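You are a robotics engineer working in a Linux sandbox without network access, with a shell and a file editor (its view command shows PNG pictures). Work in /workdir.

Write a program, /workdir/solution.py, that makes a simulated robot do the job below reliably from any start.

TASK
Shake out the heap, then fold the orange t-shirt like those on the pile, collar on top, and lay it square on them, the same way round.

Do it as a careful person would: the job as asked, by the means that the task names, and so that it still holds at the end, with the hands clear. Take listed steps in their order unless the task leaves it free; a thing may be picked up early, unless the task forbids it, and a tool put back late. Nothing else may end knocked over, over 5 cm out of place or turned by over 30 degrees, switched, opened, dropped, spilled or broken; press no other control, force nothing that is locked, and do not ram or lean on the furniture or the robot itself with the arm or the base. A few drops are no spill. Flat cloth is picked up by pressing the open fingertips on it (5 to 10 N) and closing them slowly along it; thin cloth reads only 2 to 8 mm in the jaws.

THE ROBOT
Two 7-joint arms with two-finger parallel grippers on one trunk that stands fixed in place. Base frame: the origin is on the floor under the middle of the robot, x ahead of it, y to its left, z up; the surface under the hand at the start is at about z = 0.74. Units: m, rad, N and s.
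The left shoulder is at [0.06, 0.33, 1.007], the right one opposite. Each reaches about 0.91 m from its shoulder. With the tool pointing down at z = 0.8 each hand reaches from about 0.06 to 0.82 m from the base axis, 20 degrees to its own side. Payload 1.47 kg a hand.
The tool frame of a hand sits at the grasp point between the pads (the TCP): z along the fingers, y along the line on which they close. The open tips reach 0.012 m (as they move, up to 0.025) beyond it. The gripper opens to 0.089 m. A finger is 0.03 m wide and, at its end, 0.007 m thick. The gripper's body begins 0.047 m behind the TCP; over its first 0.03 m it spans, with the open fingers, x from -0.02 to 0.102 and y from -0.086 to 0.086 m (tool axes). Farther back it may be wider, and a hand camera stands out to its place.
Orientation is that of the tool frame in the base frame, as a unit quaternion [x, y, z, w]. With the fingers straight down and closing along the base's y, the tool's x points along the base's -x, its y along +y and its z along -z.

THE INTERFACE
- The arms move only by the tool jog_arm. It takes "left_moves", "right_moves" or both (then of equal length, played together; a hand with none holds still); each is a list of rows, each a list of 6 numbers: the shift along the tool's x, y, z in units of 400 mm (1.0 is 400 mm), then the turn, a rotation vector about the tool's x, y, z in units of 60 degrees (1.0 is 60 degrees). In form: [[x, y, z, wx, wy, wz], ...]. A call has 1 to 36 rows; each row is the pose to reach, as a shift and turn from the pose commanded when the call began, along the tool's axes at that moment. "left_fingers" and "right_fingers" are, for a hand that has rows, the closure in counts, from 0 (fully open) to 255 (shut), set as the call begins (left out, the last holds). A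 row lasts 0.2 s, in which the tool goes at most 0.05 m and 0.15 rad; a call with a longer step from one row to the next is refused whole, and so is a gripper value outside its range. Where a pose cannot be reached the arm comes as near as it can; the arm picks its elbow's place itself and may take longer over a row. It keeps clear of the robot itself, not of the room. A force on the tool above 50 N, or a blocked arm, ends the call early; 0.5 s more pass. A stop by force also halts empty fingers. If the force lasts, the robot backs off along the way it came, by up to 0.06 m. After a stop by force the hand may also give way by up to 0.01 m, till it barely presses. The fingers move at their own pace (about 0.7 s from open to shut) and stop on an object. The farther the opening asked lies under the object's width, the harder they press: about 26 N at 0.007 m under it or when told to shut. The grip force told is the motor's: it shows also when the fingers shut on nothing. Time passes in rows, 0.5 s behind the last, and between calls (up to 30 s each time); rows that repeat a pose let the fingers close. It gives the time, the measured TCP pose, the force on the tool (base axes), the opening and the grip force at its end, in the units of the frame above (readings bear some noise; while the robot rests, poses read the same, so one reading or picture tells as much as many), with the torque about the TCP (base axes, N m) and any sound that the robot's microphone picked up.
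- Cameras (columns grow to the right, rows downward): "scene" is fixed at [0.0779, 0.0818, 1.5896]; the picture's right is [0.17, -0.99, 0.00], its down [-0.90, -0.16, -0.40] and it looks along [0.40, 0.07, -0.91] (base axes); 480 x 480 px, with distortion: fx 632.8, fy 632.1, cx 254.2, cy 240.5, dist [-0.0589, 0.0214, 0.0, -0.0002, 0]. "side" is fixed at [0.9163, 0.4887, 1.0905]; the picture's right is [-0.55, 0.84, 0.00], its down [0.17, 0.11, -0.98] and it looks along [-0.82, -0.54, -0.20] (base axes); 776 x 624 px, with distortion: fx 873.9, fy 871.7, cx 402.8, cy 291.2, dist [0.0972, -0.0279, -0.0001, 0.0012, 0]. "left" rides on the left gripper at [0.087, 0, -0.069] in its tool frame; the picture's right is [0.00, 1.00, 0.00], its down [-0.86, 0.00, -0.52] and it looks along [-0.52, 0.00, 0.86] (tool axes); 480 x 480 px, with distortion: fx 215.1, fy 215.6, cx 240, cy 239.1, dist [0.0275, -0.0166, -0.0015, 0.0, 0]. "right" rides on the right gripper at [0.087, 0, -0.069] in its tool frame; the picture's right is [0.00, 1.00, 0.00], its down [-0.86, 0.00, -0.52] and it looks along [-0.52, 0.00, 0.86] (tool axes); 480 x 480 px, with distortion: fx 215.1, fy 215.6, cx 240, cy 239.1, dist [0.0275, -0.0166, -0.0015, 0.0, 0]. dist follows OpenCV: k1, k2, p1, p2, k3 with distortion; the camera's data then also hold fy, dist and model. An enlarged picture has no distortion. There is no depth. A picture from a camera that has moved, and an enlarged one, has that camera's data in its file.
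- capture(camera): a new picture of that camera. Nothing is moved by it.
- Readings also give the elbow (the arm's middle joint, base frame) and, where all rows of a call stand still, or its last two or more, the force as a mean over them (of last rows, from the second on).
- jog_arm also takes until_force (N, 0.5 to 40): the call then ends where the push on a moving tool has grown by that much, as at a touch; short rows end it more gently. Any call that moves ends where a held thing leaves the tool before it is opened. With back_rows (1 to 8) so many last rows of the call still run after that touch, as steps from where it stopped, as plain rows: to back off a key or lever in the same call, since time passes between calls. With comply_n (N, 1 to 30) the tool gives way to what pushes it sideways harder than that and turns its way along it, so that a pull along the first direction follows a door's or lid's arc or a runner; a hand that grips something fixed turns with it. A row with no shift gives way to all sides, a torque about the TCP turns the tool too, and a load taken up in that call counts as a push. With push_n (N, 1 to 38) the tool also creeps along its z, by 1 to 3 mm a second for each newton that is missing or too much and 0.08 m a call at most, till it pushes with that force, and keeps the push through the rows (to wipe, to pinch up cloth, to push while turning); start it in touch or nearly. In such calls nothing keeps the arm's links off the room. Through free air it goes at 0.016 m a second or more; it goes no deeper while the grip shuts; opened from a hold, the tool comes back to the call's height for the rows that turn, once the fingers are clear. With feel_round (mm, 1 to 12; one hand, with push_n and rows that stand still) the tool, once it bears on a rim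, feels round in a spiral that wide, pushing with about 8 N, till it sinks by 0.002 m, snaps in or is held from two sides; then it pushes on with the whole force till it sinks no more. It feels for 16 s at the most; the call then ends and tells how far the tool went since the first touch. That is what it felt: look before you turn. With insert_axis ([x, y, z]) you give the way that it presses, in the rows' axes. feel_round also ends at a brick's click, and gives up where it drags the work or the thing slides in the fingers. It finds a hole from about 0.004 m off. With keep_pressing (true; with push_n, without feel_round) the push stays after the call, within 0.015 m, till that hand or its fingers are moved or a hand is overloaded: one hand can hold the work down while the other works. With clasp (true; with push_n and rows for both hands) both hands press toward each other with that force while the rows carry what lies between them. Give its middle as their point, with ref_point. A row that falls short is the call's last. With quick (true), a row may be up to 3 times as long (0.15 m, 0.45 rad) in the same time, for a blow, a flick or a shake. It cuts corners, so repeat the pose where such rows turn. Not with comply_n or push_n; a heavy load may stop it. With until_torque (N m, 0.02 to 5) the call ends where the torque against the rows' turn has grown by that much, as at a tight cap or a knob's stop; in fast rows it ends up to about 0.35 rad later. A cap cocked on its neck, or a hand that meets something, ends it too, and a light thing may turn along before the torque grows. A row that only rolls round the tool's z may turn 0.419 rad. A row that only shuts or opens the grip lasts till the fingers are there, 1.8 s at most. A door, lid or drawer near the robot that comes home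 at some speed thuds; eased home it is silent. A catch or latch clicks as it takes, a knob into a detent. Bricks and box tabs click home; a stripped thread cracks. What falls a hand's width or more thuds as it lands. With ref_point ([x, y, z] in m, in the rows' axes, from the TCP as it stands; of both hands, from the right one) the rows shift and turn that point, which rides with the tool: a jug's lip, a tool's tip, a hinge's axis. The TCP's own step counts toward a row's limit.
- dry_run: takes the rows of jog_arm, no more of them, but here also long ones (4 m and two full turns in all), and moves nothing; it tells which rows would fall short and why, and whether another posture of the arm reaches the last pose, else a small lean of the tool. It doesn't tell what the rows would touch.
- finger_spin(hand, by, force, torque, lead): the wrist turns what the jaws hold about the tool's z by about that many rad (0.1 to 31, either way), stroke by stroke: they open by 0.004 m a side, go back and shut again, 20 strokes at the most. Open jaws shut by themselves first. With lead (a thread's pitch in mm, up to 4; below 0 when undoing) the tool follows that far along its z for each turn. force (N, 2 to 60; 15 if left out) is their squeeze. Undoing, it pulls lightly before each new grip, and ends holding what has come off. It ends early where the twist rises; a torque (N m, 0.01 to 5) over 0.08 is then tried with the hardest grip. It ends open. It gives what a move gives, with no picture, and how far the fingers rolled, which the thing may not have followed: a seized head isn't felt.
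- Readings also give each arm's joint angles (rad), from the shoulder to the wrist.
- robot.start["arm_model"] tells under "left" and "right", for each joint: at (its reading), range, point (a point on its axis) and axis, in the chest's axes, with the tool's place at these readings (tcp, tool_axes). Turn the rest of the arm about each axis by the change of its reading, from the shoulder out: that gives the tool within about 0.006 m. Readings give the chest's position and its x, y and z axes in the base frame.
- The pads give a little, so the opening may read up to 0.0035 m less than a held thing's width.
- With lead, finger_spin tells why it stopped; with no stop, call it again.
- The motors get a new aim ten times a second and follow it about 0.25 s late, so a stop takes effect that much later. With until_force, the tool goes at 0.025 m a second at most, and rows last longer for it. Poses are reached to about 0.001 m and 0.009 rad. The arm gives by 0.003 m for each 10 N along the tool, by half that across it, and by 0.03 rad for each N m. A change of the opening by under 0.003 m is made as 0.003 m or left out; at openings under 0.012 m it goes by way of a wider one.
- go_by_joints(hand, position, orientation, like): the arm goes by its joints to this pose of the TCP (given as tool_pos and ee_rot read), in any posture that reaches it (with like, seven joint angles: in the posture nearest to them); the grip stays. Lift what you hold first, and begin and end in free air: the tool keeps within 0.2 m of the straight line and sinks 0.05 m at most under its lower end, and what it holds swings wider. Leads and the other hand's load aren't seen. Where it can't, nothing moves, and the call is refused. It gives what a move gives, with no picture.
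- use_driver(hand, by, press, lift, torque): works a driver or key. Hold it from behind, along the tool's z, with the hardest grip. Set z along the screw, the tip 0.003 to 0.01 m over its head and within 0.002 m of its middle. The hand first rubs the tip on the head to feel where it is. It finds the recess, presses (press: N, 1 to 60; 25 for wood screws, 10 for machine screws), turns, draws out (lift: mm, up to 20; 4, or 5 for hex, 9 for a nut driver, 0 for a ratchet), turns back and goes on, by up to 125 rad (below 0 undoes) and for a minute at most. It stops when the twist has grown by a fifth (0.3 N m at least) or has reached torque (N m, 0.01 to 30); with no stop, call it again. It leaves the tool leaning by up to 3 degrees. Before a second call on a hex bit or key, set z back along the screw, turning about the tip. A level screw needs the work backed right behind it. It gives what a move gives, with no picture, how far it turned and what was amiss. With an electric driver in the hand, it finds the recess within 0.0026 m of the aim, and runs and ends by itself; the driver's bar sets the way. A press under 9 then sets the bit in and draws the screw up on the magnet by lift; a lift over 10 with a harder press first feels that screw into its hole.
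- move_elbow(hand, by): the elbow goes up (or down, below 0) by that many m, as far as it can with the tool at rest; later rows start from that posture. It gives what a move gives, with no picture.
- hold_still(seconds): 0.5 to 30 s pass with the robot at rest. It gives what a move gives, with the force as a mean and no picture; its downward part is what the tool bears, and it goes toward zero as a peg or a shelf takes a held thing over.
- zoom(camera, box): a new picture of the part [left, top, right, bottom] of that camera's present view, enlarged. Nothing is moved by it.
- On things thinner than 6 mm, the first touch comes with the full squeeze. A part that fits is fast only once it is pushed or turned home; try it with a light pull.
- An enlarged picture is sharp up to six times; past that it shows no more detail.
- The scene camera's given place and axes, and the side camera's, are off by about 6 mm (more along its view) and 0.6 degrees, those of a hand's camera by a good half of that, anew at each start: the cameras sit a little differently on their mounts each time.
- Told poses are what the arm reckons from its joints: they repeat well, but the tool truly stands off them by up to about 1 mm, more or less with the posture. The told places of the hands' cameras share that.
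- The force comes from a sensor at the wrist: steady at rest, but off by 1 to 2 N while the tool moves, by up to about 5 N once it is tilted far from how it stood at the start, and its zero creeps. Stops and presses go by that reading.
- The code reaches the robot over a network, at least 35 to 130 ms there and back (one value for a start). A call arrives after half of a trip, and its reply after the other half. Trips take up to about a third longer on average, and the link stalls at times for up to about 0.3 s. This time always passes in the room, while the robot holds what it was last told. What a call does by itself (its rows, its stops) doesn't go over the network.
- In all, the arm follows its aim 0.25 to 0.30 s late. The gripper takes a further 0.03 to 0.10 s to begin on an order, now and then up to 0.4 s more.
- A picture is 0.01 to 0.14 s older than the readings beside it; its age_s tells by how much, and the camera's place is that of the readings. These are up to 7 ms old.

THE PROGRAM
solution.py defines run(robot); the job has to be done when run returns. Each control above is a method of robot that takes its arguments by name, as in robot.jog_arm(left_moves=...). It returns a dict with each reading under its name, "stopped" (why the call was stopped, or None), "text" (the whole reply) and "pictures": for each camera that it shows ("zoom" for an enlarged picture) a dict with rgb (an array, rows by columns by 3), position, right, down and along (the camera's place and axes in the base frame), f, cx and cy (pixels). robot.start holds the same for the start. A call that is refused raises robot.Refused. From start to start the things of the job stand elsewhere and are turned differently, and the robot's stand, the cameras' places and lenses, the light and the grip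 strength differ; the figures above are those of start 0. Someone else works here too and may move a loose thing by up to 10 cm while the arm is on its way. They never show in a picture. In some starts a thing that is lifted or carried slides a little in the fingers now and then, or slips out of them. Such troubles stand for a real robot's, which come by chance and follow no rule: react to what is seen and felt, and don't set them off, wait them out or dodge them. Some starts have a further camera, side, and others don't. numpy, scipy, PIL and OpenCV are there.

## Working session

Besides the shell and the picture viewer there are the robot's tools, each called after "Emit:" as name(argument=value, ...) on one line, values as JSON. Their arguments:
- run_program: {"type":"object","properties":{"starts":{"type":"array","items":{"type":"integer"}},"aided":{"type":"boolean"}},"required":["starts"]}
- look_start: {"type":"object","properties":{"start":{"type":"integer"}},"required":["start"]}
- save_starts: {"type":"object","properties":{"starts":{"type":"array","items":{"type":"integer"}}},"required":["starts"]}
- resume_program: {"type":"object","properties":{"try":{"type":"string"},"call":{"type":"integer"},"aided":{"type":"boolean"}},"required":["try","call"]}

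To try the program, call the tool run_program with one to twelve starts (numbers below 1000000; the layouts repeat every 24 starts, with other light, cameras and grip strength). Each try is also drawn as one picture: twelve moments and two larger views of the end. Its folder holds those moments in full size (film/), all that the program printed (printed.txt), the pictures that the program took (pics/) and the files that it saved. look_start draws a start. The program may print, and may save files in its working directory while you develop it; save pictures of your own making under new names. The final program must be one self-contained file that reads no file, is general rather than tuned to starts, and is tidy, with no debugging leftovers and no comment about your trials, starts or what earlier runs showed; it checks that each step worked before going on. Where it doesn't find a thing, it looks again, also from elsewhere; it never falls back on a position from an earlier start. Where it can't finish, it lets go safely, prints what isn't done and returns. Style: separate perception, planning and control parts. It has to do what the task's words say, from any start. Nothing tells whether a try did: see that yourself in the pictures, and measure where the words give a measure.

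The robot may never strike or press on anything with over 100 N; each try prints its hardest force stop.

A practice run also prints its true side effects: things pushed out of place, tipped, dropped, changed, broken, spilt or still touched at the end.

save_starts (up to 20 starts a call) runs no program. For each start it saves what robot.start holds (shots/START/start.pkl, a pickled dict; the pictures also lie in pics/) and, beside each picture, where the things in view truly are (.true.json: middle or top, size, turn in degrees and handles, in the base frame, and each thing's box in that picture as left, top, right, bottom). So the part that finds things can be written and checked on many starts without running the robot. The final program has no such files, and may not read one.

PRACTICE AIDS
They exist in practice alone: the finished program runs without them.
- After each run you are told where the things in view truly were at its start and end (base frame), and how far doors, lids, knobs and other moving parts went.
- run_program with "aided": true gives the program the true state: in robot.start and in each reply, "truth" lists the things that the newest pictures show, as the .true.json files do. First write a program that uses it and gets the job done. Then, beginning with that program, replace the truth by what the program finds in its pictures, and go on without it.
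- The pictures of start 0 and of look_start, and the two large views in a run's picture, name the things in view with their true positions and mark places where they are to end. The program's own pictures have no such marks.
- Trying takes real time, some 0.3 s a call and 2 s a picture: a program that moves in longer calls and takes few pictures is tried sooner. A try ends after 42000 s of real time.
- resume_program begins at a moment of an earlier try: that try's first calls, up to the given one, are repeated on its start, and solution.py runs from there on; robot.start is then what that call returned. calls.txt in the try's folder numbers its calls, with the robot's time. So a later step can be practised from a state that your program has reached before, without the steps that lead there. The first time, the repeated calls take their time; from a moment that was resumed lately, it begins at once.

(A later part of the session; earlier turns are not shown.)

```bash
cd /workdir; sed -n 1,420p dev/main.py
```

```text
"""Shake out a crumpled t-shirt, fold it like those on the pile and lay it on them.

The shirt is shaken out by its cuffs and then by its hem, and laid flat, face up, collar far.
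Each side is folded under. The strip is picked up across its middle, laid down doubled on the
pile and squared up. Laying it takes both hands, so the pile's board is slid within their reach
and back again.

A pose is [x, y, z, yaw, lean x, lean y]: the fingertips, the heading of the hand's camera side,
and the angle by which the fingers swing from straight down towards x and y.
"""
import enum
import itertools
import math
from contextlib import suppress
from typing import NamedTuple

import cv2
import numpy as np
from scipy import ndimage
from scipy.spatial.transform import Rotation

HANDS = ("left", "right")
SIDE = {"left": 1, "right": -1}
OTHER = {"left": "right", "right": "left"}
SHOULDER = {hand: np.array([0.06, 0.33 * SIDE[hand], 1.007]) for hand in HANDS}
X, Y = np.eye(2)
TABLE_Z = 0.74
TIP = 0.024             # the shut fingertips beyond the TCP
OPEN = 0.089
BOARD_RIM = 0.0205      # the board round the shirts of the pile
VIEW_HEIGHT = 0.48
NARROWER = 0.012        # the strip against the pile: the side folds ease out when it is doubled
HALF_SPAN = 0.025       # each hand from the strip's middle line, where it holds the side folded under
HALF_TILT = 0.4         # keeps the two wrists apart there
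HALF_OPEN = 0.052
FIRST_DRAG = 0.03
SWING = 0.24            # how far the hands swing the hanging shirt out before they lay it
MOST_NUDGES = 3
MOST_STEPS = 34


class Trouble(Exception):
    """A step did not work."""


# ---------------------------------------------------------------- geometry

def unit(angle):
    return np.array([math.cos(angle), math.sin(angle)])


def perp(vector):
    return np.array([-vector[1], vector[0]])


def heading(vector):
    return math.atan2(vector[1], vector[0])


def wrap(angle):
    return (angle + math.pi) % (2 * math.pi) - math.pi


def norm(vector):
    return float(np.linalg.norm(vector))


def turn(vector):
    return Rotation.from_rotvec(vector).as_matrix()


class Table(NamedTuple):
    """The x of the near edge and the y of the left edge."""
    near: float
    left: float


class Box(NamedTuple):
    """A level rectangle: its middle, the heading of its length, and its size."""
    centre: np.ndarray
    angle: float
    length: float = 0.0
    width: float = 0.0

    def at(self, along, across):
        return self.centre + along * unit(self.angle) + across * perp(unit(self.angle))

    def local(self, points):
        return (points - self.centre) @ np.column_stack([unit(self.angle), perp(unit(self.angle))])

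    def corners(self, rim=0.0):
        return np.array([self.at(a * (self.length / 2 + rim), b * (self.width / 2 + rim))
                         for a in (1, -1) for b in (1, -1)])


def box_round(points, angle):
    frame = Box(np.zeros(2), angle)
    local = frame.local(points)
    low, high = local.min(0), local.max(0)
    return Box(frame.at(*(low + high) / 2), angle, *(high - low))


# ---------------------------------------------------------------- perception

class TopView:
    """A picture redrawn from straight above on a level plane; rows run along x, columns along y."""

    def __init__(self, picture, low, high, height, cell=0.001):
        self.eye, self.low, self.cell, self.height = picture["position"], np.array(low, float), cell, height
        self.x, self.y = np.meshgrid(*(np.arange(a, b, cell) for a, b in zip(low, high)), indexing="ij")
        rays = np.dstack([self.x, self.y, np.full(self.x.shape, TABLE_Z + height)]) - self.eye
        depth = np.maximum(rays @ picture["along"], 1e-3)
        col = (rays @ picture["right"] / depth * picture["f"] + picture["cx"]).astype("f4")
        row = (rays @ picture["down"] / depth * picture["f"] + picture["cy"]).astype("f4")
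        rows, cols = picture["rgb"].shape[:2]
        self.seen = (col > 0) & (col < cols - 1) & (row > 0) & (row < rows - 1)
        self.hidden = np.zeros_like(self.seen)
        smooth = cv2.GaussianBlur(picture["rgb"].astype("f4"), (0, 0), 0.8)
        self.rgb = cv2.remap(smooth, col, row, cv2.INTER_LINEAR)

    def hide(self, outline, height, rim):
        """Leaves out a thing that stands on the table with that outline and height."""
        top = self.eye[:2] + (outline - self.eye[:2]) / (1 - height / (self.eye[2] - TABLE_Z))
        cells = ((np.vstack([outline, top]) - self.low) / self.cell).round().astype("i4")
        covered = cv2.fillConvexPoly(np.zeros(self.seen.shape, "u1"), cv2.convexHull(cells[:, [1, 0]].copy()), 1)
        if covered.any():
            self.hidden |= ndimage.distance_transform_edt(covered == 0) * self.cell < rim

    def redness(self):
        return (self.rgb[..., 0] - self.rgb[..., 1]) / (self.rgb.sum(2) + 10)

    def on(self, table):
        return self.seen & (self.x > table.near + 0.012) & (self.y < table.left - 0.018)

    def orange_area(self, table):
        """How much of the table is plainly covered by cloth, but for what is left out."""
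        return (self.on(table) & ~self.hidden & (self.redness() > 0.14) & (self.rgb[..., 0] > 70)).sum() * self.cell ** 2

    def cloth(self, table):
        """Where the view shows orange cloth. Sunlight bleaches it, and the floor is nearly as red."""
        r, g, b = self.rgb.transpose(2, 0, 1)
        red, on_table = self.redness(), self.on(table)
        sure = on_table & (red > 0.1) & (r < 245)
        typical = np.median(red[sure]) if sure.sum() > 100 else 0.25
        bare = on_table & (r > 200) & (r - b < 32)
        tint = max(0.0, np.median((r - b)[bare])) if bare.sum() > 0.05 * on_table.sum() else 0.0
        faintest = 32 if self.height > 0.02 else 9      # the pile's board is faintly warm too
        bleached = r - b > tint + np.interp(r, (200, 240, 250, 253), (65, 45, 32, faintest))
        unlike_floor = self.seen & (red > 0.6 * typical) & (r - g > 2.4 * (g - b))
        return np.where(on_table, (red > 0.5 * typical) | (r > 200) & bleached, unlike_floor) & ~self.hidden

    def blobs(self, table, least=0.008):
        """The filled patches of cloth of at least that area, largest first."""
        cloth = ndimage.binary_opening(self.cloth(table), iterations=2)
        cloth = ndimage.binary_closing(cloth, iterations=max(1, round(0.004 / self.cell)))
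        labels, count = ndimage.label(ndimage.binary_fill_holes(cloth))
        sizes = np.bincount(labels.ravel(), minlength=count + 1)[1:] * self.cell ** 2
        return [Blob(self, labels == k + 1) for k in np.argsort(-sizes) if sizes[k] >= least]


class Blob:
    """One patch of cloth: its points, its area, the area of its print and its outline, anticlockwise."""

    def __init__(self, view, mask):
        self.points = np.column_stack([view.x[mask], view.y[mask]])
        self.centre = self.points.mean(0)
        self.area = len(self.points) * view.cell ** 2
        self.printed = (mask & (view.redness() < 0.05)).sum() * view.cell ** 2
        contours = cv2.findContours(mask.astype("u1"), cv2.RETR_EXTERNAL, cv2.CHAIN_APPROX_NONE)[0]
        self.outline = view.low + max(contours, key=len)[:, 0, ::-1] * view.cell

    def farthest(self, direction):
        return self.outline[(self.outline @ direction).argmax()]


def top_view(picture, place, height=0.005, cell=0.001):
    return TopView(picture, place - 0.35, place + 0.35, height, cell)


def camera_error(straight, sideways):
    """How far a camera misplaces things at yaw 0, from one place seen so and a quarter turn clockwise."""
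    difference = straight - sideways
    return (difference - perp(difference)) / 2


def overview(pictures):
    """One wide top view, each half from the hand camera on that side."""
    left, view = (TopView(pictures[hand], (0.12, -1.0), (0.95, 0.75), 0.0, 0.003) for hand in HANDS)
    use = left.seen & ((view.y > 0.1) | ~view.seen)
    view.rgb[use] = left.rgb[use]
    view.seen |= use
    return view


def find_table(view):
    """The near left corner that best parts the grey top from the brown floor."""
    r, g, b = view.rgb.transpose(2, 0, 1)
    total = r + g + b + 10
    grey = ((g - b) / total < 0.018) & (total > 0.35 * np.median(total[view.seen]))
    not_cloth = r - g < 2.2 * (g - b) + 20
    score = np.where(grey, 1.0, -1.0) * (view.seen & not_cloth)
    inside = score[::-1].cumsum(0)[::-1].cumsum(1)
    corner = np.unravel_index(inside.argmax(), inside.shape)
    return Table(view.x[corner], view.y[corner])


def side_line(blob, box, side, start=-0.3, end=0.3):
    """Slope and offset, in the box's frame, of one long side between two parts of its length."""
    along, across = box.local(blob.outline).T
    stations = np.linspace(start, end, 25) * box.length
    near = abs(along - stations[:, None]) < 0.003
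    edge = side * np.where(near, side * across, -np.inf).max(1)
    weight = np.ones(len(edge))
    for _ in range(4):
        line = np.polyfit(stations, edge, 1, w=weight)
        weight = 1 / np.hypot(1, (edge - np.polyval(line, stations)) / 0.004)
    return line


def squared_box(blob, angle, part=0.3):
    """The box between the blob's long sides, which run at about that angle; its corners don't count."""
    for _ in range(2):
        box = box_round(blob.outline, angle)
        angle += np.mean([side_line(blob, box, side)[0] for side in (1, -1)])
    box = box_round(blob.outline, wrap(angle))
    left, right = (side_line(blob, box, side, -part, part)[1] for side in (1, -1))
    along, across = box.local(blob.outline).T
    middle, width = (left + right) / 2, abs(left - right)
    inner = along[abs(across - middle) <= max(0.37 * width, abs(across - middle).min())]
    return Box(box.at((inner.min() + inner.max()) / 2, middle), box.angle, np.ptp(inner), width)


def folded_side(blob, side, angle):
    """The flat box along one side that is folded under, level with the cloth; None if it is untidy."""
    box = box_round(blob.outline, angle)
    box = box_round(blob.outline, angle + side_line(blob, box, side, -0.4, 0.35)[0])
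    offset = side_line(blob, box, side, -0.4, 0.35)[1]
    tidy = box.width / 2 - side * offset < 0.035 and abs(box.angle) < 0.35
    return box._replace(centre=box.at(0, offset), width=0.0) if tidy else None


def first_fold(blob, width):
    """The box from the collar's middle to the left side, if that is folded under to suit a strip of that width."""
    edge = folded_side(blob, 1, 0.0)
    if edge is None:
        return None
    half = -edge.local(collar_point(blob, edge.angle))[1]
    return edge._replace(centre=edge.at(0, -half / 2), width=half) if abs(half - width / 2) < 0.024 else None


def folded_strip(blob, width):
    """The shirt with both sides folded under, if it is about that wide and has its collar in the middle."""
    strip = squared_box(blob, 0.0, 0.2)
    tidy = all(folded_side(blob, side, strip.angle) for side in (1, -1))
    centred = abs(strip.local(collar_point(blob, strip.angle))[1]) < 0.024
    return strip if tidy and centred and abs(strip.width - width) < 0.022 else None


def jutting(blob, pile):
    """The places, in the pile's frame, where cloth juts out farthest over the pile's sides."""
    local = pile.local(blob.outline)
    places = [local[out > out.max() - 0.003].mean(0) for out in (local[:, 1], -local[:, 1])]
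    return [place for place in places if 0.004 < abs(place[1]) - pile.width / 2 < 0.05]


def lies_neatly(blob, pile):
    """Whether the shirt on the pile keeps to the pile's edges and has its collar in the middle."""
    local, size = pile.local(blob.outline), np.array([pile.length, pile.width])
    flush = (abs(local).max(0) < size / 2 + 0.032).all() and (np.ptp(local, axis=0) < size + 0.04).all()
    return flush and abs(pile.local(collar_point(blob, pile.angle))[1]) < 0.2 * pile.width


def folded_box(blob):
    """The box of a folded shirt, headed to its collar: the sloping shoulders leave that end emptier."""
    boxes = [box_round(blob.outline, angle) for angle in np.arange(0, math.pi, 0.02)]
    tightest = min((box for box in boxes if box.length >= box.width), key=lambda box: box.length * box.width)
    box = squared_box(blob, tightest.angle)
    along = box.local(blob.points)[:, 0] / box.length
    return box._replace(angle=wrap(box.angle + math.pi)) if (along > 0.43).sum() > (along < -0.43).sum() else box


def squareness(blob):
    size = cv2.minAreaRect(blob.outline.astype("f4"))[1]
    return blob.area / (size[0] * size[1])


def corner_at(blob, place):
    """The outline's point at that place, and the heading of the edge that leaves it clockwise."""
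    start = np.linalg.norm(blob.outline - place, axis=1).argmin()
    edge = np.roll(blob.outline, -start - 1, axis=0)[::-1][4:35]
    return blob.outline[start], heading(edge[15:].mean(0) - edge[:15].mean(0))


def loose_ends(blob, table, held):
    """The two corners on the table that lie farthest apart, other than the two that were last held."""
    line = blob.outline[::3]
    chord = np.linalg.norm(np.roll(line, 8, axis=0) - np.roll(line, -8, axis=0), axis=1)
    fresh = np.ones(len(line), bool)
    for place in held:
        fresh &= (np.linalg.norm(line - place, axis=1) > 0.1) & (chord < 0.043)
    on_table = (line[:, 0] > table.near + 0.01) & (line[:, 1] < table.left - 0.01)
    apart = np.linalg.norm(line[:, None] - line, axis=2) * (on_table[:, None] & on_table)
    apart *= np.where(fresh[:, None] | fresh, 1.0, 0.1)
    return [corner_at(blob, line[k]) for k in np.unravel_index(apart.argmax(), apart.shape)]


def cuffs(blob, body):
    return [corner_at(blob, blob.farthest(unit(body.angle + side * 1.3))) for side in (1, -1)]


def find_hem(blob, facing):
    """The hem on that side of the cloth, as a flat box headed into the shirt; None if it isn't laid bare."""
    for _ in range(2):
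        first, second = (blob.farthest(facing + 0.8 * side * perp(facing)) for side in (1, -1))
        facing = perp(second - first) / max(norm(second - first), 1e-6)
    hem = Box((first + second) / 2, heading(-facing), 0.0, norm(second - first))
    along, across = hem.local(blob.outline).T
    edge = (abs(across) < hem.width / 2 - 0.03) & (along < 0.08)
    sides = (along > 0.03) & (along < 0.055)
    straight = edge.any() and abs(along[edge]).max() < 0.03
    square = sides.any() and abs(abs(across[sides]) - hem.width / 2).max() < 0.05
    return hem if 0.25 < hem.width < 0.36 and straight and square else None


def collar_point(blob, angle):
    """Midway between the collar's two tips, which end the cloth in about that direction."""
    pairs = [[blob.farthest(unit(angle + tilt + side)) for side in (0.12, -0.12)] for tilt in np.arange(-0.2, 0.21, 0.05)]
    pairs = [pair for pair in pairs if 0.07 < norm(pair[0] - pair[1]) < 0.13] or pairs
    return max((np.mean(pair, axis=0) for pair in pairs), key=lambda middle: middle @ unit(angle))


def flat_shirt(blob):
    """The body of a shirt that lies flat with its collar far; None if it lies otherwise."""
    hem = find_hem(blob, -X)
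    if hem is None:
        return None
    collar = collar_point(blob, hem.angle)
    body = Box((hem.centre + collar) / 2, heading(collar - hem.centre), norm(collar - hem.centre), hem.width)
    waist = np.mean([np.polyval(side_line(blob, body, side, -0.4, -0.05), -body.length / 4) for side in (1, -1)])
    body = body._replace(centre=body.at(0, waist / 1.5), angle=body.angle - waist / (0.75 * body.length))
    along, across = body.local(blob.outline).T
    shoulders = across[abs(along - 0.27 * body.length) < 0.02]
    spread = len(shoulders) and min(shoulders.max(), -shoulders.min()) > 0.44 * body.width
    return body if spread and body.length > 1.1 * body.width else None


# ---------------------------------------------------------------- planning: the arms

def pose(xy, height, yaw, lean=(0, 0)):
    return np.array([xy[0], xy[1], TABLE_Z + height, yaw, lean[0], lean[1]], float)


def shifted(p, by=(0, 0), up=0.0):
    return p + [by[0], by[1], up, 0, 0, 0]


def tool_axes(p):
    return turn([p[5], -p[4], 0]) @ turn([0, 0, p[3]]) @ np.diag([1.0, -1.0, -1.0])


def tcp(p):
    return p[:3] - TIP * tool_axes(p)[:, 2]


def wrist(hand, p):
    """The wrist's centre, from the shoulder."""
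    fingers = tool_axes(p)[:, 2]
    flange = p[:3] - (0.247 + TIP) * fingers - SHOULDER[hand]
    outward = flange - (flange @ fingers) * fingers
    return flange - 0.076 * outward / max(norm(outward), 1e-6)


def in_reach(hand, p):
    return norm(wrist(hand, p)) <= 0.632


def span(hand, xy):
    return norm(xy - SHOULDER[hand][:2])


def reaching(hand, p, level=False):
    """The pose with the least added lean that the arm reaches; level keeps both fingertips equally high."""
    limit = 0.622 if level else 0.63
    if norm(wrist(hand, p)) <= limit:
        return p
    out = p[:2] - SHOULDER[hand][:2]
    way = unit(p[3]) * np.sign(unit(p[3]) @ out) if level else out / norm(out)
    leans = np.arange(0, 0.91 if p[2] < TABLE_Z + 0.12 else 1.31, 0.1)
    spans = np.minimum.accumulate([norm(wrist(hand, p + [0, 0, 0, 0, *way * k])) for k in leans])
    lean = np.interp(-limit, -spans, leans) if spans[-1] < limit else leans[spans.argmin()]
    return p + [0, 0, 0, 0, *way * lean]


def upright_posture(hand, p):
    """Joint angles near those that reach the pose with the elbow straight above the arm."""
    upper, fore = 0.2977, 0.3512
    w = wrist(hand, p)
    far = min(norm(w), upper + fore - 1e-4)
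    bend = math.pi - math.acos((upper ** 2 + fore ** 2 - far ** 2) / (2 * upper * fore))
    rise = math.asin(w[2] / norm(w)) + math.acos((upper ** 2 + far ** 2 - fore ** 2) / (2 * upper * far))
    return [-SIDE[hand] * heading(w), 1.394 - rise, 0, bend + 0.4, 0, 1.2, SIDE[hand] * (p[3] - heading(w))]


def touch_pose(xy, yaw, hand):
    return reaching(hand, pose(xy, 0, yaw), level=True)


def view_pose(xy, height, yaw=0.0):
    """Puts the hand's camera about that high above the place."""
    return pose(xy - unit(yaw) * (0.03 + 0.145 * height), height - 0.09, yaw, 0.28 * unit(yaw))


def parked(hand, xy):
    """Out of the other hand's way while that is over the place."""
    return pose([max(0.42, xy[0] - 0.15), xy[1] + SIDE[hand] * 0.42], 0.3, 0, 0.1 * X)


def ready_poses(grips, first):
    """Above and beside the grips. A hand that has to wait for the first one keeps well away."""
    return {hand: shifted(p, SIDE[hand] * 0.3 * Y - 0.12 * X if first == OTHER[hand] else SIDE[hand] * 0.09 * Y, 0.2)
```

```bash
cd /workdir; sed -n 420,800p dev/main.py
```

```text
    return {hand: shifted(p, SIDE[hand] * 0.3 * Y - 0.12 * X if first == OTHER[hand] else SIDE[hand] * 0.09 * Y, 0.2)
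            for hand, p in grips.items()}


def both(make, *waypoints):
    return {hand: [make(hand, *point) for point in waypoints] for hand in HANDS}


# ---------------------------------------------------------------- planning: the shirt

class Site(NamedTuple):
    """Where on the free part of the table the shirt is worked."""
    sideways: np.ndarray    # the hem's middle after the first shake
    flat: np.ndarray        # the hem's middle after the second
    far: float              # the x at which the hands turn back to lay it there
    strip: float            # the y of the middle line once the sides are folded


def plan_site(table, pile):
    board = pile.corners(BOARD_RIM)[:, 1].max()
    sideways = [max(table.near + 0.185, 0.54), min(max(-0.02, board + 0.33), table.left - 0.055)]
    flat = [max(table.near + 0.035, 0.30), min(max(0.0, board + 0.25), table.left - 0.185)]
    far = min(flat[0] + 0.46, SHOULDER["left"][0] + math.sqrt(0.85 ** 2 - (0.19 + abs(flat[1])) ** 2))
    return Site(np.array(sideways), np.array(flat), far, min(table.left - 0.11, max(board + 0.14, 0.0)))


def end_grips(ends):
    """Pinches along the edges at two corners. The right hand's camera faces the robot."""
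    ends = sorted(ends, key=lambda end: -end[0] @ (0.4 * X + Y))
    grips = {}
    for hand, (corner, edge), facing, inset in zip(HANDS, ends, (-0.5, 2.6), (0.018, 0.005)):
        place = corner + 0.022 * unit(edge) - inset * perp(unit(edge))
        grips[hand] = touch_pose(place, facing + wrap(2 * (edge + math.pi / 2 - facing)) / 2, hand)
    return grips


def too_far(hand, grip):
    """A hand whose camera faces the robot can't pinch leaning."""
    return not in_reach(hand, grip) or math.cos(grip[3]) < 0 and norm(grip[4:]) > 0.2


def lone_grip(place):
    """The nearer hand and its pinch at the place."""
    hand = min(HANDS, key=lambda hand: span(hand, place))
    return hand, touch_pose(place, heading(place - SHOULDER[hand][:2]), hand)


def hung_by_ends(hand, middle, height, turned, half):
    """The hands side by side at turned 0; at 1 the right is far, and the left near and rolled aside."""
    place = middle + SIDE[hand] * half * unit(math.pi / 2 * (1 + turned))
    lean = 0.3 * X * (1 - turned) - (hand == "left") * 0.5 * Y * turned
    return pose(place, height, 0.2 if hand == "left" else 2.5 - 0.4 * turned, lean)


def sideways_lay(site, middle, half):
    """Turns the hanging shirt by a quarter and lays it to the right, which leaves its hem bare on the left."""
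    start = site.sideways + 0.03 * Y
    turning = [(middle + (start - middle) * k, 0.40 - 0.05 * k, k, half - 0.018 * k) for k in np.linspace(0.2, 1, 5)]
    return both(hung_by_ends, *turning, (start, 0.33, 1, half - 0.02), (start - 0.23 * Y, 0.10, 1, half - 0.02),
                (start - 0.26 * Y, 0.04, 1, half - 0.03))


def hem_grips(hem):
    """Pinches at the hem's corners. A hand that reaches far turns so that it can lean, and bears on its near edge."""
    grips = {}
    for hand in HANDS:
        place = hem.at(0.026, SIDE[hand] * (hem.width / 2 - 0.022))
        yaw = hem.angle + math.pi / 2
        if span(hand, place) > 0.72:
            yaw += np.clip(heading(place - SHOULDER[hand][:2]) - yaw, -0.5, 0.5)
        lean = touch_pose(place, yaw, hand)[4:]
        grips[hand] = touch_pose(place + 0.018 * lean / max(norm(lean), 0.15), yaw, hand)
    return grips


def hung_by_hem(hem, grips):
    """Makes the poses of the hands on the hem as it turns from how it lay (0) to square (1)."""
    def make(hand, middle, height, turned, half):
        angle = hem.angle * (1 - turned)
        aside = (hand == "right") * 0.5 * Y * abs(math.sin(angle))
        lean = X * turned * np.interp(height, (0.05, 0.27), (0, 0.5)) + aside
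        return pose(middle + SIDE[hand] * half * perp(unit(angle)), height, grips[hand][3] + angle - hem.angle, lean)
    return make


def flat_lay(site, make, half):
    """Quick rows that swing the shirt out and draw it back along the table, which smooths it."""
    end, y = site.flat
    out = [(site.far - SWING * part, 0.48) for part in (2 / 3, 1 / 3, 0)]
    back = zip(site.far + (end - site.far) * np.array([0, 0.08, 0.22, 0.38, 0.54, 0.69, 0.82, 0.93, 0.99, 1]),
               (0.42, 0.35, 0.28, 0.22, 0.165, 0.12, 0.082, 0.053, 0.03, 0.012))
    return both(make, *((np.array([x, y]), height, 1, half) for x, height in (*out, *back)))


def line_grips(near, far):
    """Pinches at the two ends of a fold line, and the hand that takes the near one."""
    def shared(first):
        return {first: touch_pose(near, heading(far - near), first),
                OTHER[first]: touch_pose(far, heading(far - near), OTHER[first])}
    first = "left" if far[1] > 0 else "right"
    grips = shared(first)
    if norm(grips[OTHER[first]][4:]) > 0.5 or not all(in_reach(hand, grips[hand]) for hand in HANDS):
        first = OTHER[first]
    return shared(first), first


def tuck_path(grips, first, out, end):
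    """Lifts the fold line in over the shirt till the flap hangs free, and lays it back on the flap."""
    along = unit(grips[first][3])

    def make(hand, inward, height):
        place = grips[hand][:2] - out * inward + along * (-0.002 if hand == first else 0.002)
        return pose(place, height, grips[hand][3], grips[hand][4:] - (hand == first) * SIDE[hand] * 0.5 * perp(along))
    return both(make, (0.02, 0.06), (0.08, 0.13), (0.15, 0.155), (0.12, 0.105), (0.07, 0.05), (0.035, 0.032), (end, 0.018))


def tuck_release(hand, grip, first, out, end):
    """The pose in which a hand lets go of the fold, and its way out over the fold's edge."""
    lean = 0.45 if hand == first or out @ Y * SIDE[hand] > 0 else 0.0
    p = pose(grip[:2] - out * (end - 0.002), 0.008 + 0.012 * lean, grip[3], grip[4:] - out * lean)
    away = shifted(grip, SIDE[hand] * 0.05 * Y, 0.1) if hand == first else shifted(grip, SIDE[hand] * 0.38 * Y - 0.12 * X, 0.2)
    return p, [shifted(p, 0.035 * out, 0.008), shifted(p, 0.035 * out, 0.05), away]


def across(box, hand, along, height, pitch=0.0):
    """One of two hands side by side across the box, their cameras outward and their fingertips inward."""
    side = SIDE[hand]
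    lean = pitch * unit(box.angle) - side * HALF_TILT * perp(unit(box.angle))
    return pose(box.at(along, side * HALF_SPAN), height, box.angle + side * (math.pi - pitch * HALF_TILT) / 2, lean)


def pile_lay(pile, top):
    """Draws the doubled shirt onto the pile from the collar's end, the hands pitched as their reach asks."""
    def make(hand, along, height):
        for pitch in np.arange(0.22, 1.0, 0.05):
            if all(norm(wrist(h, across(pile, h, along, top + height, pitch))) < 0.625 for h in HANDS):
                break
        return across(pile, hand, along, top + height, pitch)
    end = pile.length / 2
    return both(make, (end, 0.25), (end + 0.012, 0.215), (0.05, 0.15), (0.044 - end, 0.04), (0.017 - end, 0.022))


def nudge_path(pile, top, place):
    """Poses above, beside and inside cloth that juts out at the place. It springs back, so they go a little too far."""
    side = math.copysign(1, place[1])
    lean = -0.15 * side * perp(unit(pile.angle))

    def make(along, out):
        p = pose(pile.at(along, side * (out + 0.015)), top + 0.003, pile.angle + side * math.pi / 2, lean)
        return reaching("right", p, level=True)
    along, clear = 0.72 * place[0], abs(place[1]) + 0.018
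    while not in_reach("right", make(along, clear)) and along > 0:
        along -= 0.005
    return shifted(make(along, clear), up=0.1), make(along, clear), make(along, pile.width / 2 - 0.01)


# ---------------------------------------------------------------- planning: the pile

def awkwardness(pile, top):
    """How far the left arm has to pitch, overreach and twist to lay a shirt on the pile."""
    far = across(pile, "left", pile.length / 2 + 0.012, top + 0.215, 0.6)
    near = across(pile, "left", -pile.length / 2, top)
    twist = near[3] - heading(near[:2] - SHOULDER["left"][:2])
    return 6 * max(0.0, norm(wrist("left", far)) - 0.625) + max(0.0, twist - 2.95)


def push_offset(pile, goal):
    """Where along the board's side a push from the pile to the goal bears, and how aslant it is."""
    swing = goal.angle - pile.angle
    forward, sideways = Box(pile.centre, pile.angle + swing / 2).local(goal.centre)
    slant = forward / max(abs(sideways), 0.01)
    return 0.15 ** 2 * swing / math.copysign(max(abs(sideways), 0.01), sideways) - (pile.width / 2 + BOARD_RIM) * slant, slant


def pile_aside(pile, table):
    """A place for the pile that leaves room for the shirt in front of the robot: its own, if that does."""
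    excess = pile.corners(BOARD_RIM)[:, 1].max() - min(table.left - 0.37, -0.19)
    return pile._replace(centre=pile.centre - (excess + 0.04) * Y) if excess > 0 else pile


def pile_stand(pile, home, top, strip, table):
    """The place for the pile, clear of the strip and one push from here and from home, that suits both hands best."""
    best, least = pile, awkwardness(pile, top)
    limit = strip.corners()[:, 1].min() - 0.015
    for distance, way, swing in itertools.product(np.arange(0.05, 0.4, 0.015), np.arange(-0.6, 0.81, 0.1),
                                                  np.arange(-0.3, 0.31, 0.075)):
        goal = pile._replace(centre=pile.centre + distance * perp(unit(way)), angle=pile.angle + swing)
        offset, slant = push_offset(pile, goal)
        slant = max(abs(slant), abs(push_offset(goal, home)[1]))
        board = goal.corners(BOARD_RIM)
        if abs(offset) < 0.07 and slant < 0.4 and board[:, 1].max() < limit and board[:, 0].min() > table.near:
            cost = awkwardness(goal, top) + 0.02 + 0.3 * distance + 0.15 * abs(swing) + 0.1 * slant
            if cost < least:
                best, least = goal, cost
    return best


def push_path(pile, goal):
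    """Makes the poses of two open fingers that push the board's side, on the line of the push."""
    forward, sideways = pile.local(goal.centre)
    swing = np.clip(goal.angle - pile.angle, -4 * abs(sideways), 4 * abs(sideways))
    goal = Box(pile.at(np.clip(forward, -0.6 * abs(sideways), 0.6 * abs(sideways)), sideways), pile.angle + swing)
    side = math.copysign(1, sideways)
    half = pile.width / 2 + BOARD_RIM
    offset = np.clip(push_offset(pile, goal)[0], -0.06, 0.06)

    def make(part, clear=0.0, height=0.0):
        box = Box(pile.centre + (goal.centre - pile.centre) * part, pile.angle + swing * part)
        lean = -0.3 * perp(unit(box.angle)) * (side < 0)
        place = box.at(offset, -side * (half + 0.015 + clear))
        return pose(place, height - 0.008, box.angle - side * math.pi / 2, lean)
    while not in_reach("right", make(0, 0.02)) and offset > -0.06:
        offset -= 0.005
    return make


# ---------------------------------------------------------------- control

class Arms:
    """Moves the hands by fingertip poses, and pinches."""

    def __init__(self, robot):
        self.robot, self.reply = robot, robot.start
        self.at = {hand: self.measured(hand) for hand in HANDS}
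        self.holding = set()
        self.trail = []         # the calls since the cloth was last left alone
        self.camera_error = np.zeros(2)

    def force(self, hand):
        return np.array(self.reply[hand + "_force"])

    def gap(self, hand):
        return self.reply[hand + "_finger_gap"]

    def joints(self, hand):
        return self.reply[hand + "_joint angles"]

    def measured(self, hand):
        """The hand's pose, its yaw counted in the turn that the wrist stands in."""
        axes = Rotation.from_quat(self.reply[hand + "_ee_rot"]).as_matrix()
        fingers = axes[:, 2]
        tip = np.array(self.reply[hand + "_tool_pos"]) + TIP * fingers
        lean = fingers[:2] / max(norm(fingers[:2]), 1e-9) * math.acos(min(1.0, -fingers[2]))
        yaw = heading(turn([-lean[1], lean[0], 0]) @ axes[:, 0])
        rough = heading(tip - SHOULDER[hand]) + SIDE[hand] * self.joints(hand)[6]
        return np.array([*tip, rough + wrap(yaw - rough), *lean])

    def rows(self, hand, path):
        origin, back = tcp(self.at[hand]), tool_axes(self.at[hand]).T
        shifts = [back @ (tcp(p) - origin) / 0.4 for p in path]
        turns = [Rotation.from_matrix(back @ tool_axes(p)).as_rotvec() / (math.pi / 3) for p in path]
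        return np.hstack([shifts, turns]).tolist()

    def play(self, paths, opening=None, **options):
        """Runs paths of equal length, one pose a row."""
        for start in range(0, len(next(iter(paths.values()))), 36):
            part = {hand: path[start:start + 36] for hand, path in paths.items()}
            call = {hand + "_moves": self.rows(hand, path) for hand, path in part.items()}
            if opening is not None:
                call.update({hand + "_fingers": round(255 * (1 - opening / OPEN)) for hand in part})
            self.reply = self.robot.jog_arm(**call, **options)
            stopped, missed = self.reply["stopped"], self.take_stock(part, opening == 0)
            if any(self.gap(hand) < 0.0013 or "left the tool" in (stopped or "") for hand in self.holding):
                raise Trouble("a hand has no cloth in it")
            if missed:
                raise Trouble("an arm could not reach")
            if stopped and "until_force" not in options:
                raise Trouble("an arm was stopped: " + stopped)
            if stopped:
                return

    def take_stock(self, paths, pinched):
        """Notes where a call has left the hands. Returns whether one fell far short."""
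        stopped, short = self.reply["stopped"], "out of reach" in self.reply["text"]
        paths = {hand: np.array([self.at[hand], *path]) for hand, path in paths.items()}
        errors = {hand: self.measured(hand) - path for hand, path in paths.items()}
        done = sum(np.linalg.norm(error[:, :3], axis=1) for error in errors.values()).argmin() + 1 if stopped else None
        self.trail.append(({hand: path[:done] for hand, path in paths.items()}, pinched))
        for hand, path in paths.items():
            off = norm(errors[hand][-1, :3]) > 0.008 and norm(self.force(hand)) < 4
            self.at[hand] = self.measured(hand) if stopped or short or off else path[-1]
        return short and any(norm(error[-1, :3]) > 0.05 or norm(error[-1, 4:]) > 0.4 for error in errors.values())

    def move(self, goals, opening=None, step=0.047, level=False, **options):
        """Takes the hands together through their poses, leaning them where the reach asks for it."""
        goals = {hand: np.atleast_2d(goal) for hand, goal in goals.items()}

        def rows_between(a, b):
            shift = max(norm(tcp(a[hand]) - tcp(b[hand])) for hand in goals)
            swing = max(Rotation.from_matrix(tool_axes(a[hand]).T @ tool_axes(b[hand])).magnitude() for hand in goals)
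            return max(shift / step, swing / 0.14)

        def split(a, b):
            half = {hand: (a[hand] + b[hand]) / 2 for hand in goals}
            return [b] if rows_between(a, b) < 1.05 else split(a, half) + split(half, b)

        rows = [{hand: self.at[hand] for hand in goals}]
        last = rows[0]
        for k in range(max(map(len, goals.values()))):
            goal = {hand: path[min(k, len(path) - 1)] for hand, path in goals.items()}
            count = max(1, math.ceil(rows_between(last, goal)))
            for part in np.arange(1, count + 1) / count:
                rows += split(rows[-1], {hand: reaching(hand, last[hand] + (goal[hand] - last[hand]) * part, level)
                                         for hand in goals})
            last = goal
        self.play({hand: [row[hand] for row in rows[1:]] for hand in goals}, opening, **options)

    def release(self, hands, opening):
        self.holding -= set(hands)
        self.play({hand: [self.at[hand]] for hand in hands}, opening)
        self.trail = []

    def back_out(self):
        """Retraces the trail, so that the cloth is laid back and let go where it was pinched."""
        self.holding = set()
        for paths, pinched in self.trail[::-1]:
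            with suppress(Trouble, self.robot.Refused):
                self.move({hand: path[::-1] for hand, path in paths.items()}, 0.05 if pinched else None)
        with suppress(Trouble, self.robot.Refused):
            self.release(HANDS, 0.05)

    def right_elbows(self, hands):
        """Brings an elbow that has drifted sideways back above its arm, where it can't meet the other."""
        for hand in hands:
            if abs(self.joints(hand)[2]) > 0.6:
                p = self.at[hand]
                try:
                    self.reply = self.robot.go_by_joints(
                        hand=hand, position=tcp(p).tolist(), like=upright_posture(hand, p),
                        orientation=Rotation.from_matrix(tool_axes(p)).as_quat().tolist())
                except self.robot.Refused:
                    continue
                self.at[hand] = self.measured(hand)

    def pinch(self, grips, opening, above=0.07, thickness=0.0):
        """Presses the open fingertips on the cloth and shuts them along it."""
        def raised(p, height):
            return shifted(p, up=height + thickness + 0.013 * abs(tool_axes(p)[2, 0]) + (0.04 - opening) / 10)
        self.move({hand: reaching(hand, raised(p, above)) for hand, p in grips.items()}, opening)
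        self.right_elbows(grips)
        free = {hand: self.force(hand)[2] for hand in grips}
        self.move({hand: [raised(p, 0.014), raised(p, 0.0)] for hand, p in grips.items()})
        for _ in range(4):
            press = {hand: self.force(hand)[2] - free[hand] for hand in grips}
            wrong = [hand for hand in grips if not 2.8 < press[hand] < 12]
            if not wrong:
                break
            self.move({hand: shifted(self.at[hand], up=(press[hand] - 6) * 0.0004) for hand in wrong})
        self.holding |= set(grips)
        self.play({hand: [self.at[hand]] * 2 for hand in grips}, 0.0)

    def pinch_in_line(self, grips, first, opening):
        """Pinches two places one behind the other: the near hand goes first and rolls out of the way."""
        self.pinch({first: grips[first]}, opening)
        self.move({first: pose(grips[first], 0.012, grips[first][3], grips[first][4:] - SIDE[first] * 0.5 * Y)})
        self.pinch({OTHER[first]: grips[OTHER[first]]}, opening)

    def flick(self, paths):
        self.play({hand: [reaching(hand, p) for p in path] for hand, path in paths.items()}, quick=True)

    def shake(self, tension, give):
        """Draws the cloth taut between the hands and shakes it. Returns half the way between them."""
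        if (self.force("right") - self.force("left"))[1] / 2 < 0.6 * tension:
            self.move({hand: shifted(self.at[hand], SIDE[hand] * give * Y) for hand in HANDS}, until_force=tension)
        self.flick({hand: [shifted(self.at[hand], up=up) for up in (0.06, -0.03, 0.06, -0.03, 0.0)] for hand in HANDS})
        return (self.at["left"][1] - self.at["right"][1]) / 2

    def feel_height(self, place):
        """How high above the table the right hand's fingertips meet something at the place."""
        above = reaching("right", pose(place, 0.13, heading(place - SHOULDER["right"][:2])), level=True)
        self.move({"left": parked("left", place), "right": above}, 0.04)
        self.move({"right": shifted(above, up=-0.125)}, level=True, until_force=4)
        return self.at["right"][2] - TABLE_Z

    def picture(self, hand, box=(0, 0, 480, 480)):
        return self.robot.zoom(camera=hand, box=list(box))["pictures"]["zoom"]

    def look_from(self, goals):
        """Lifts the hands clear of the cloth and takes them to their poses."""
        self.move({hand: [shifted(self.at[hand], up=max(0.0, TABLE_Z + 0.13 - self.at[hand][2])), goal]
                   for hand, goal in goals.items()})
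```

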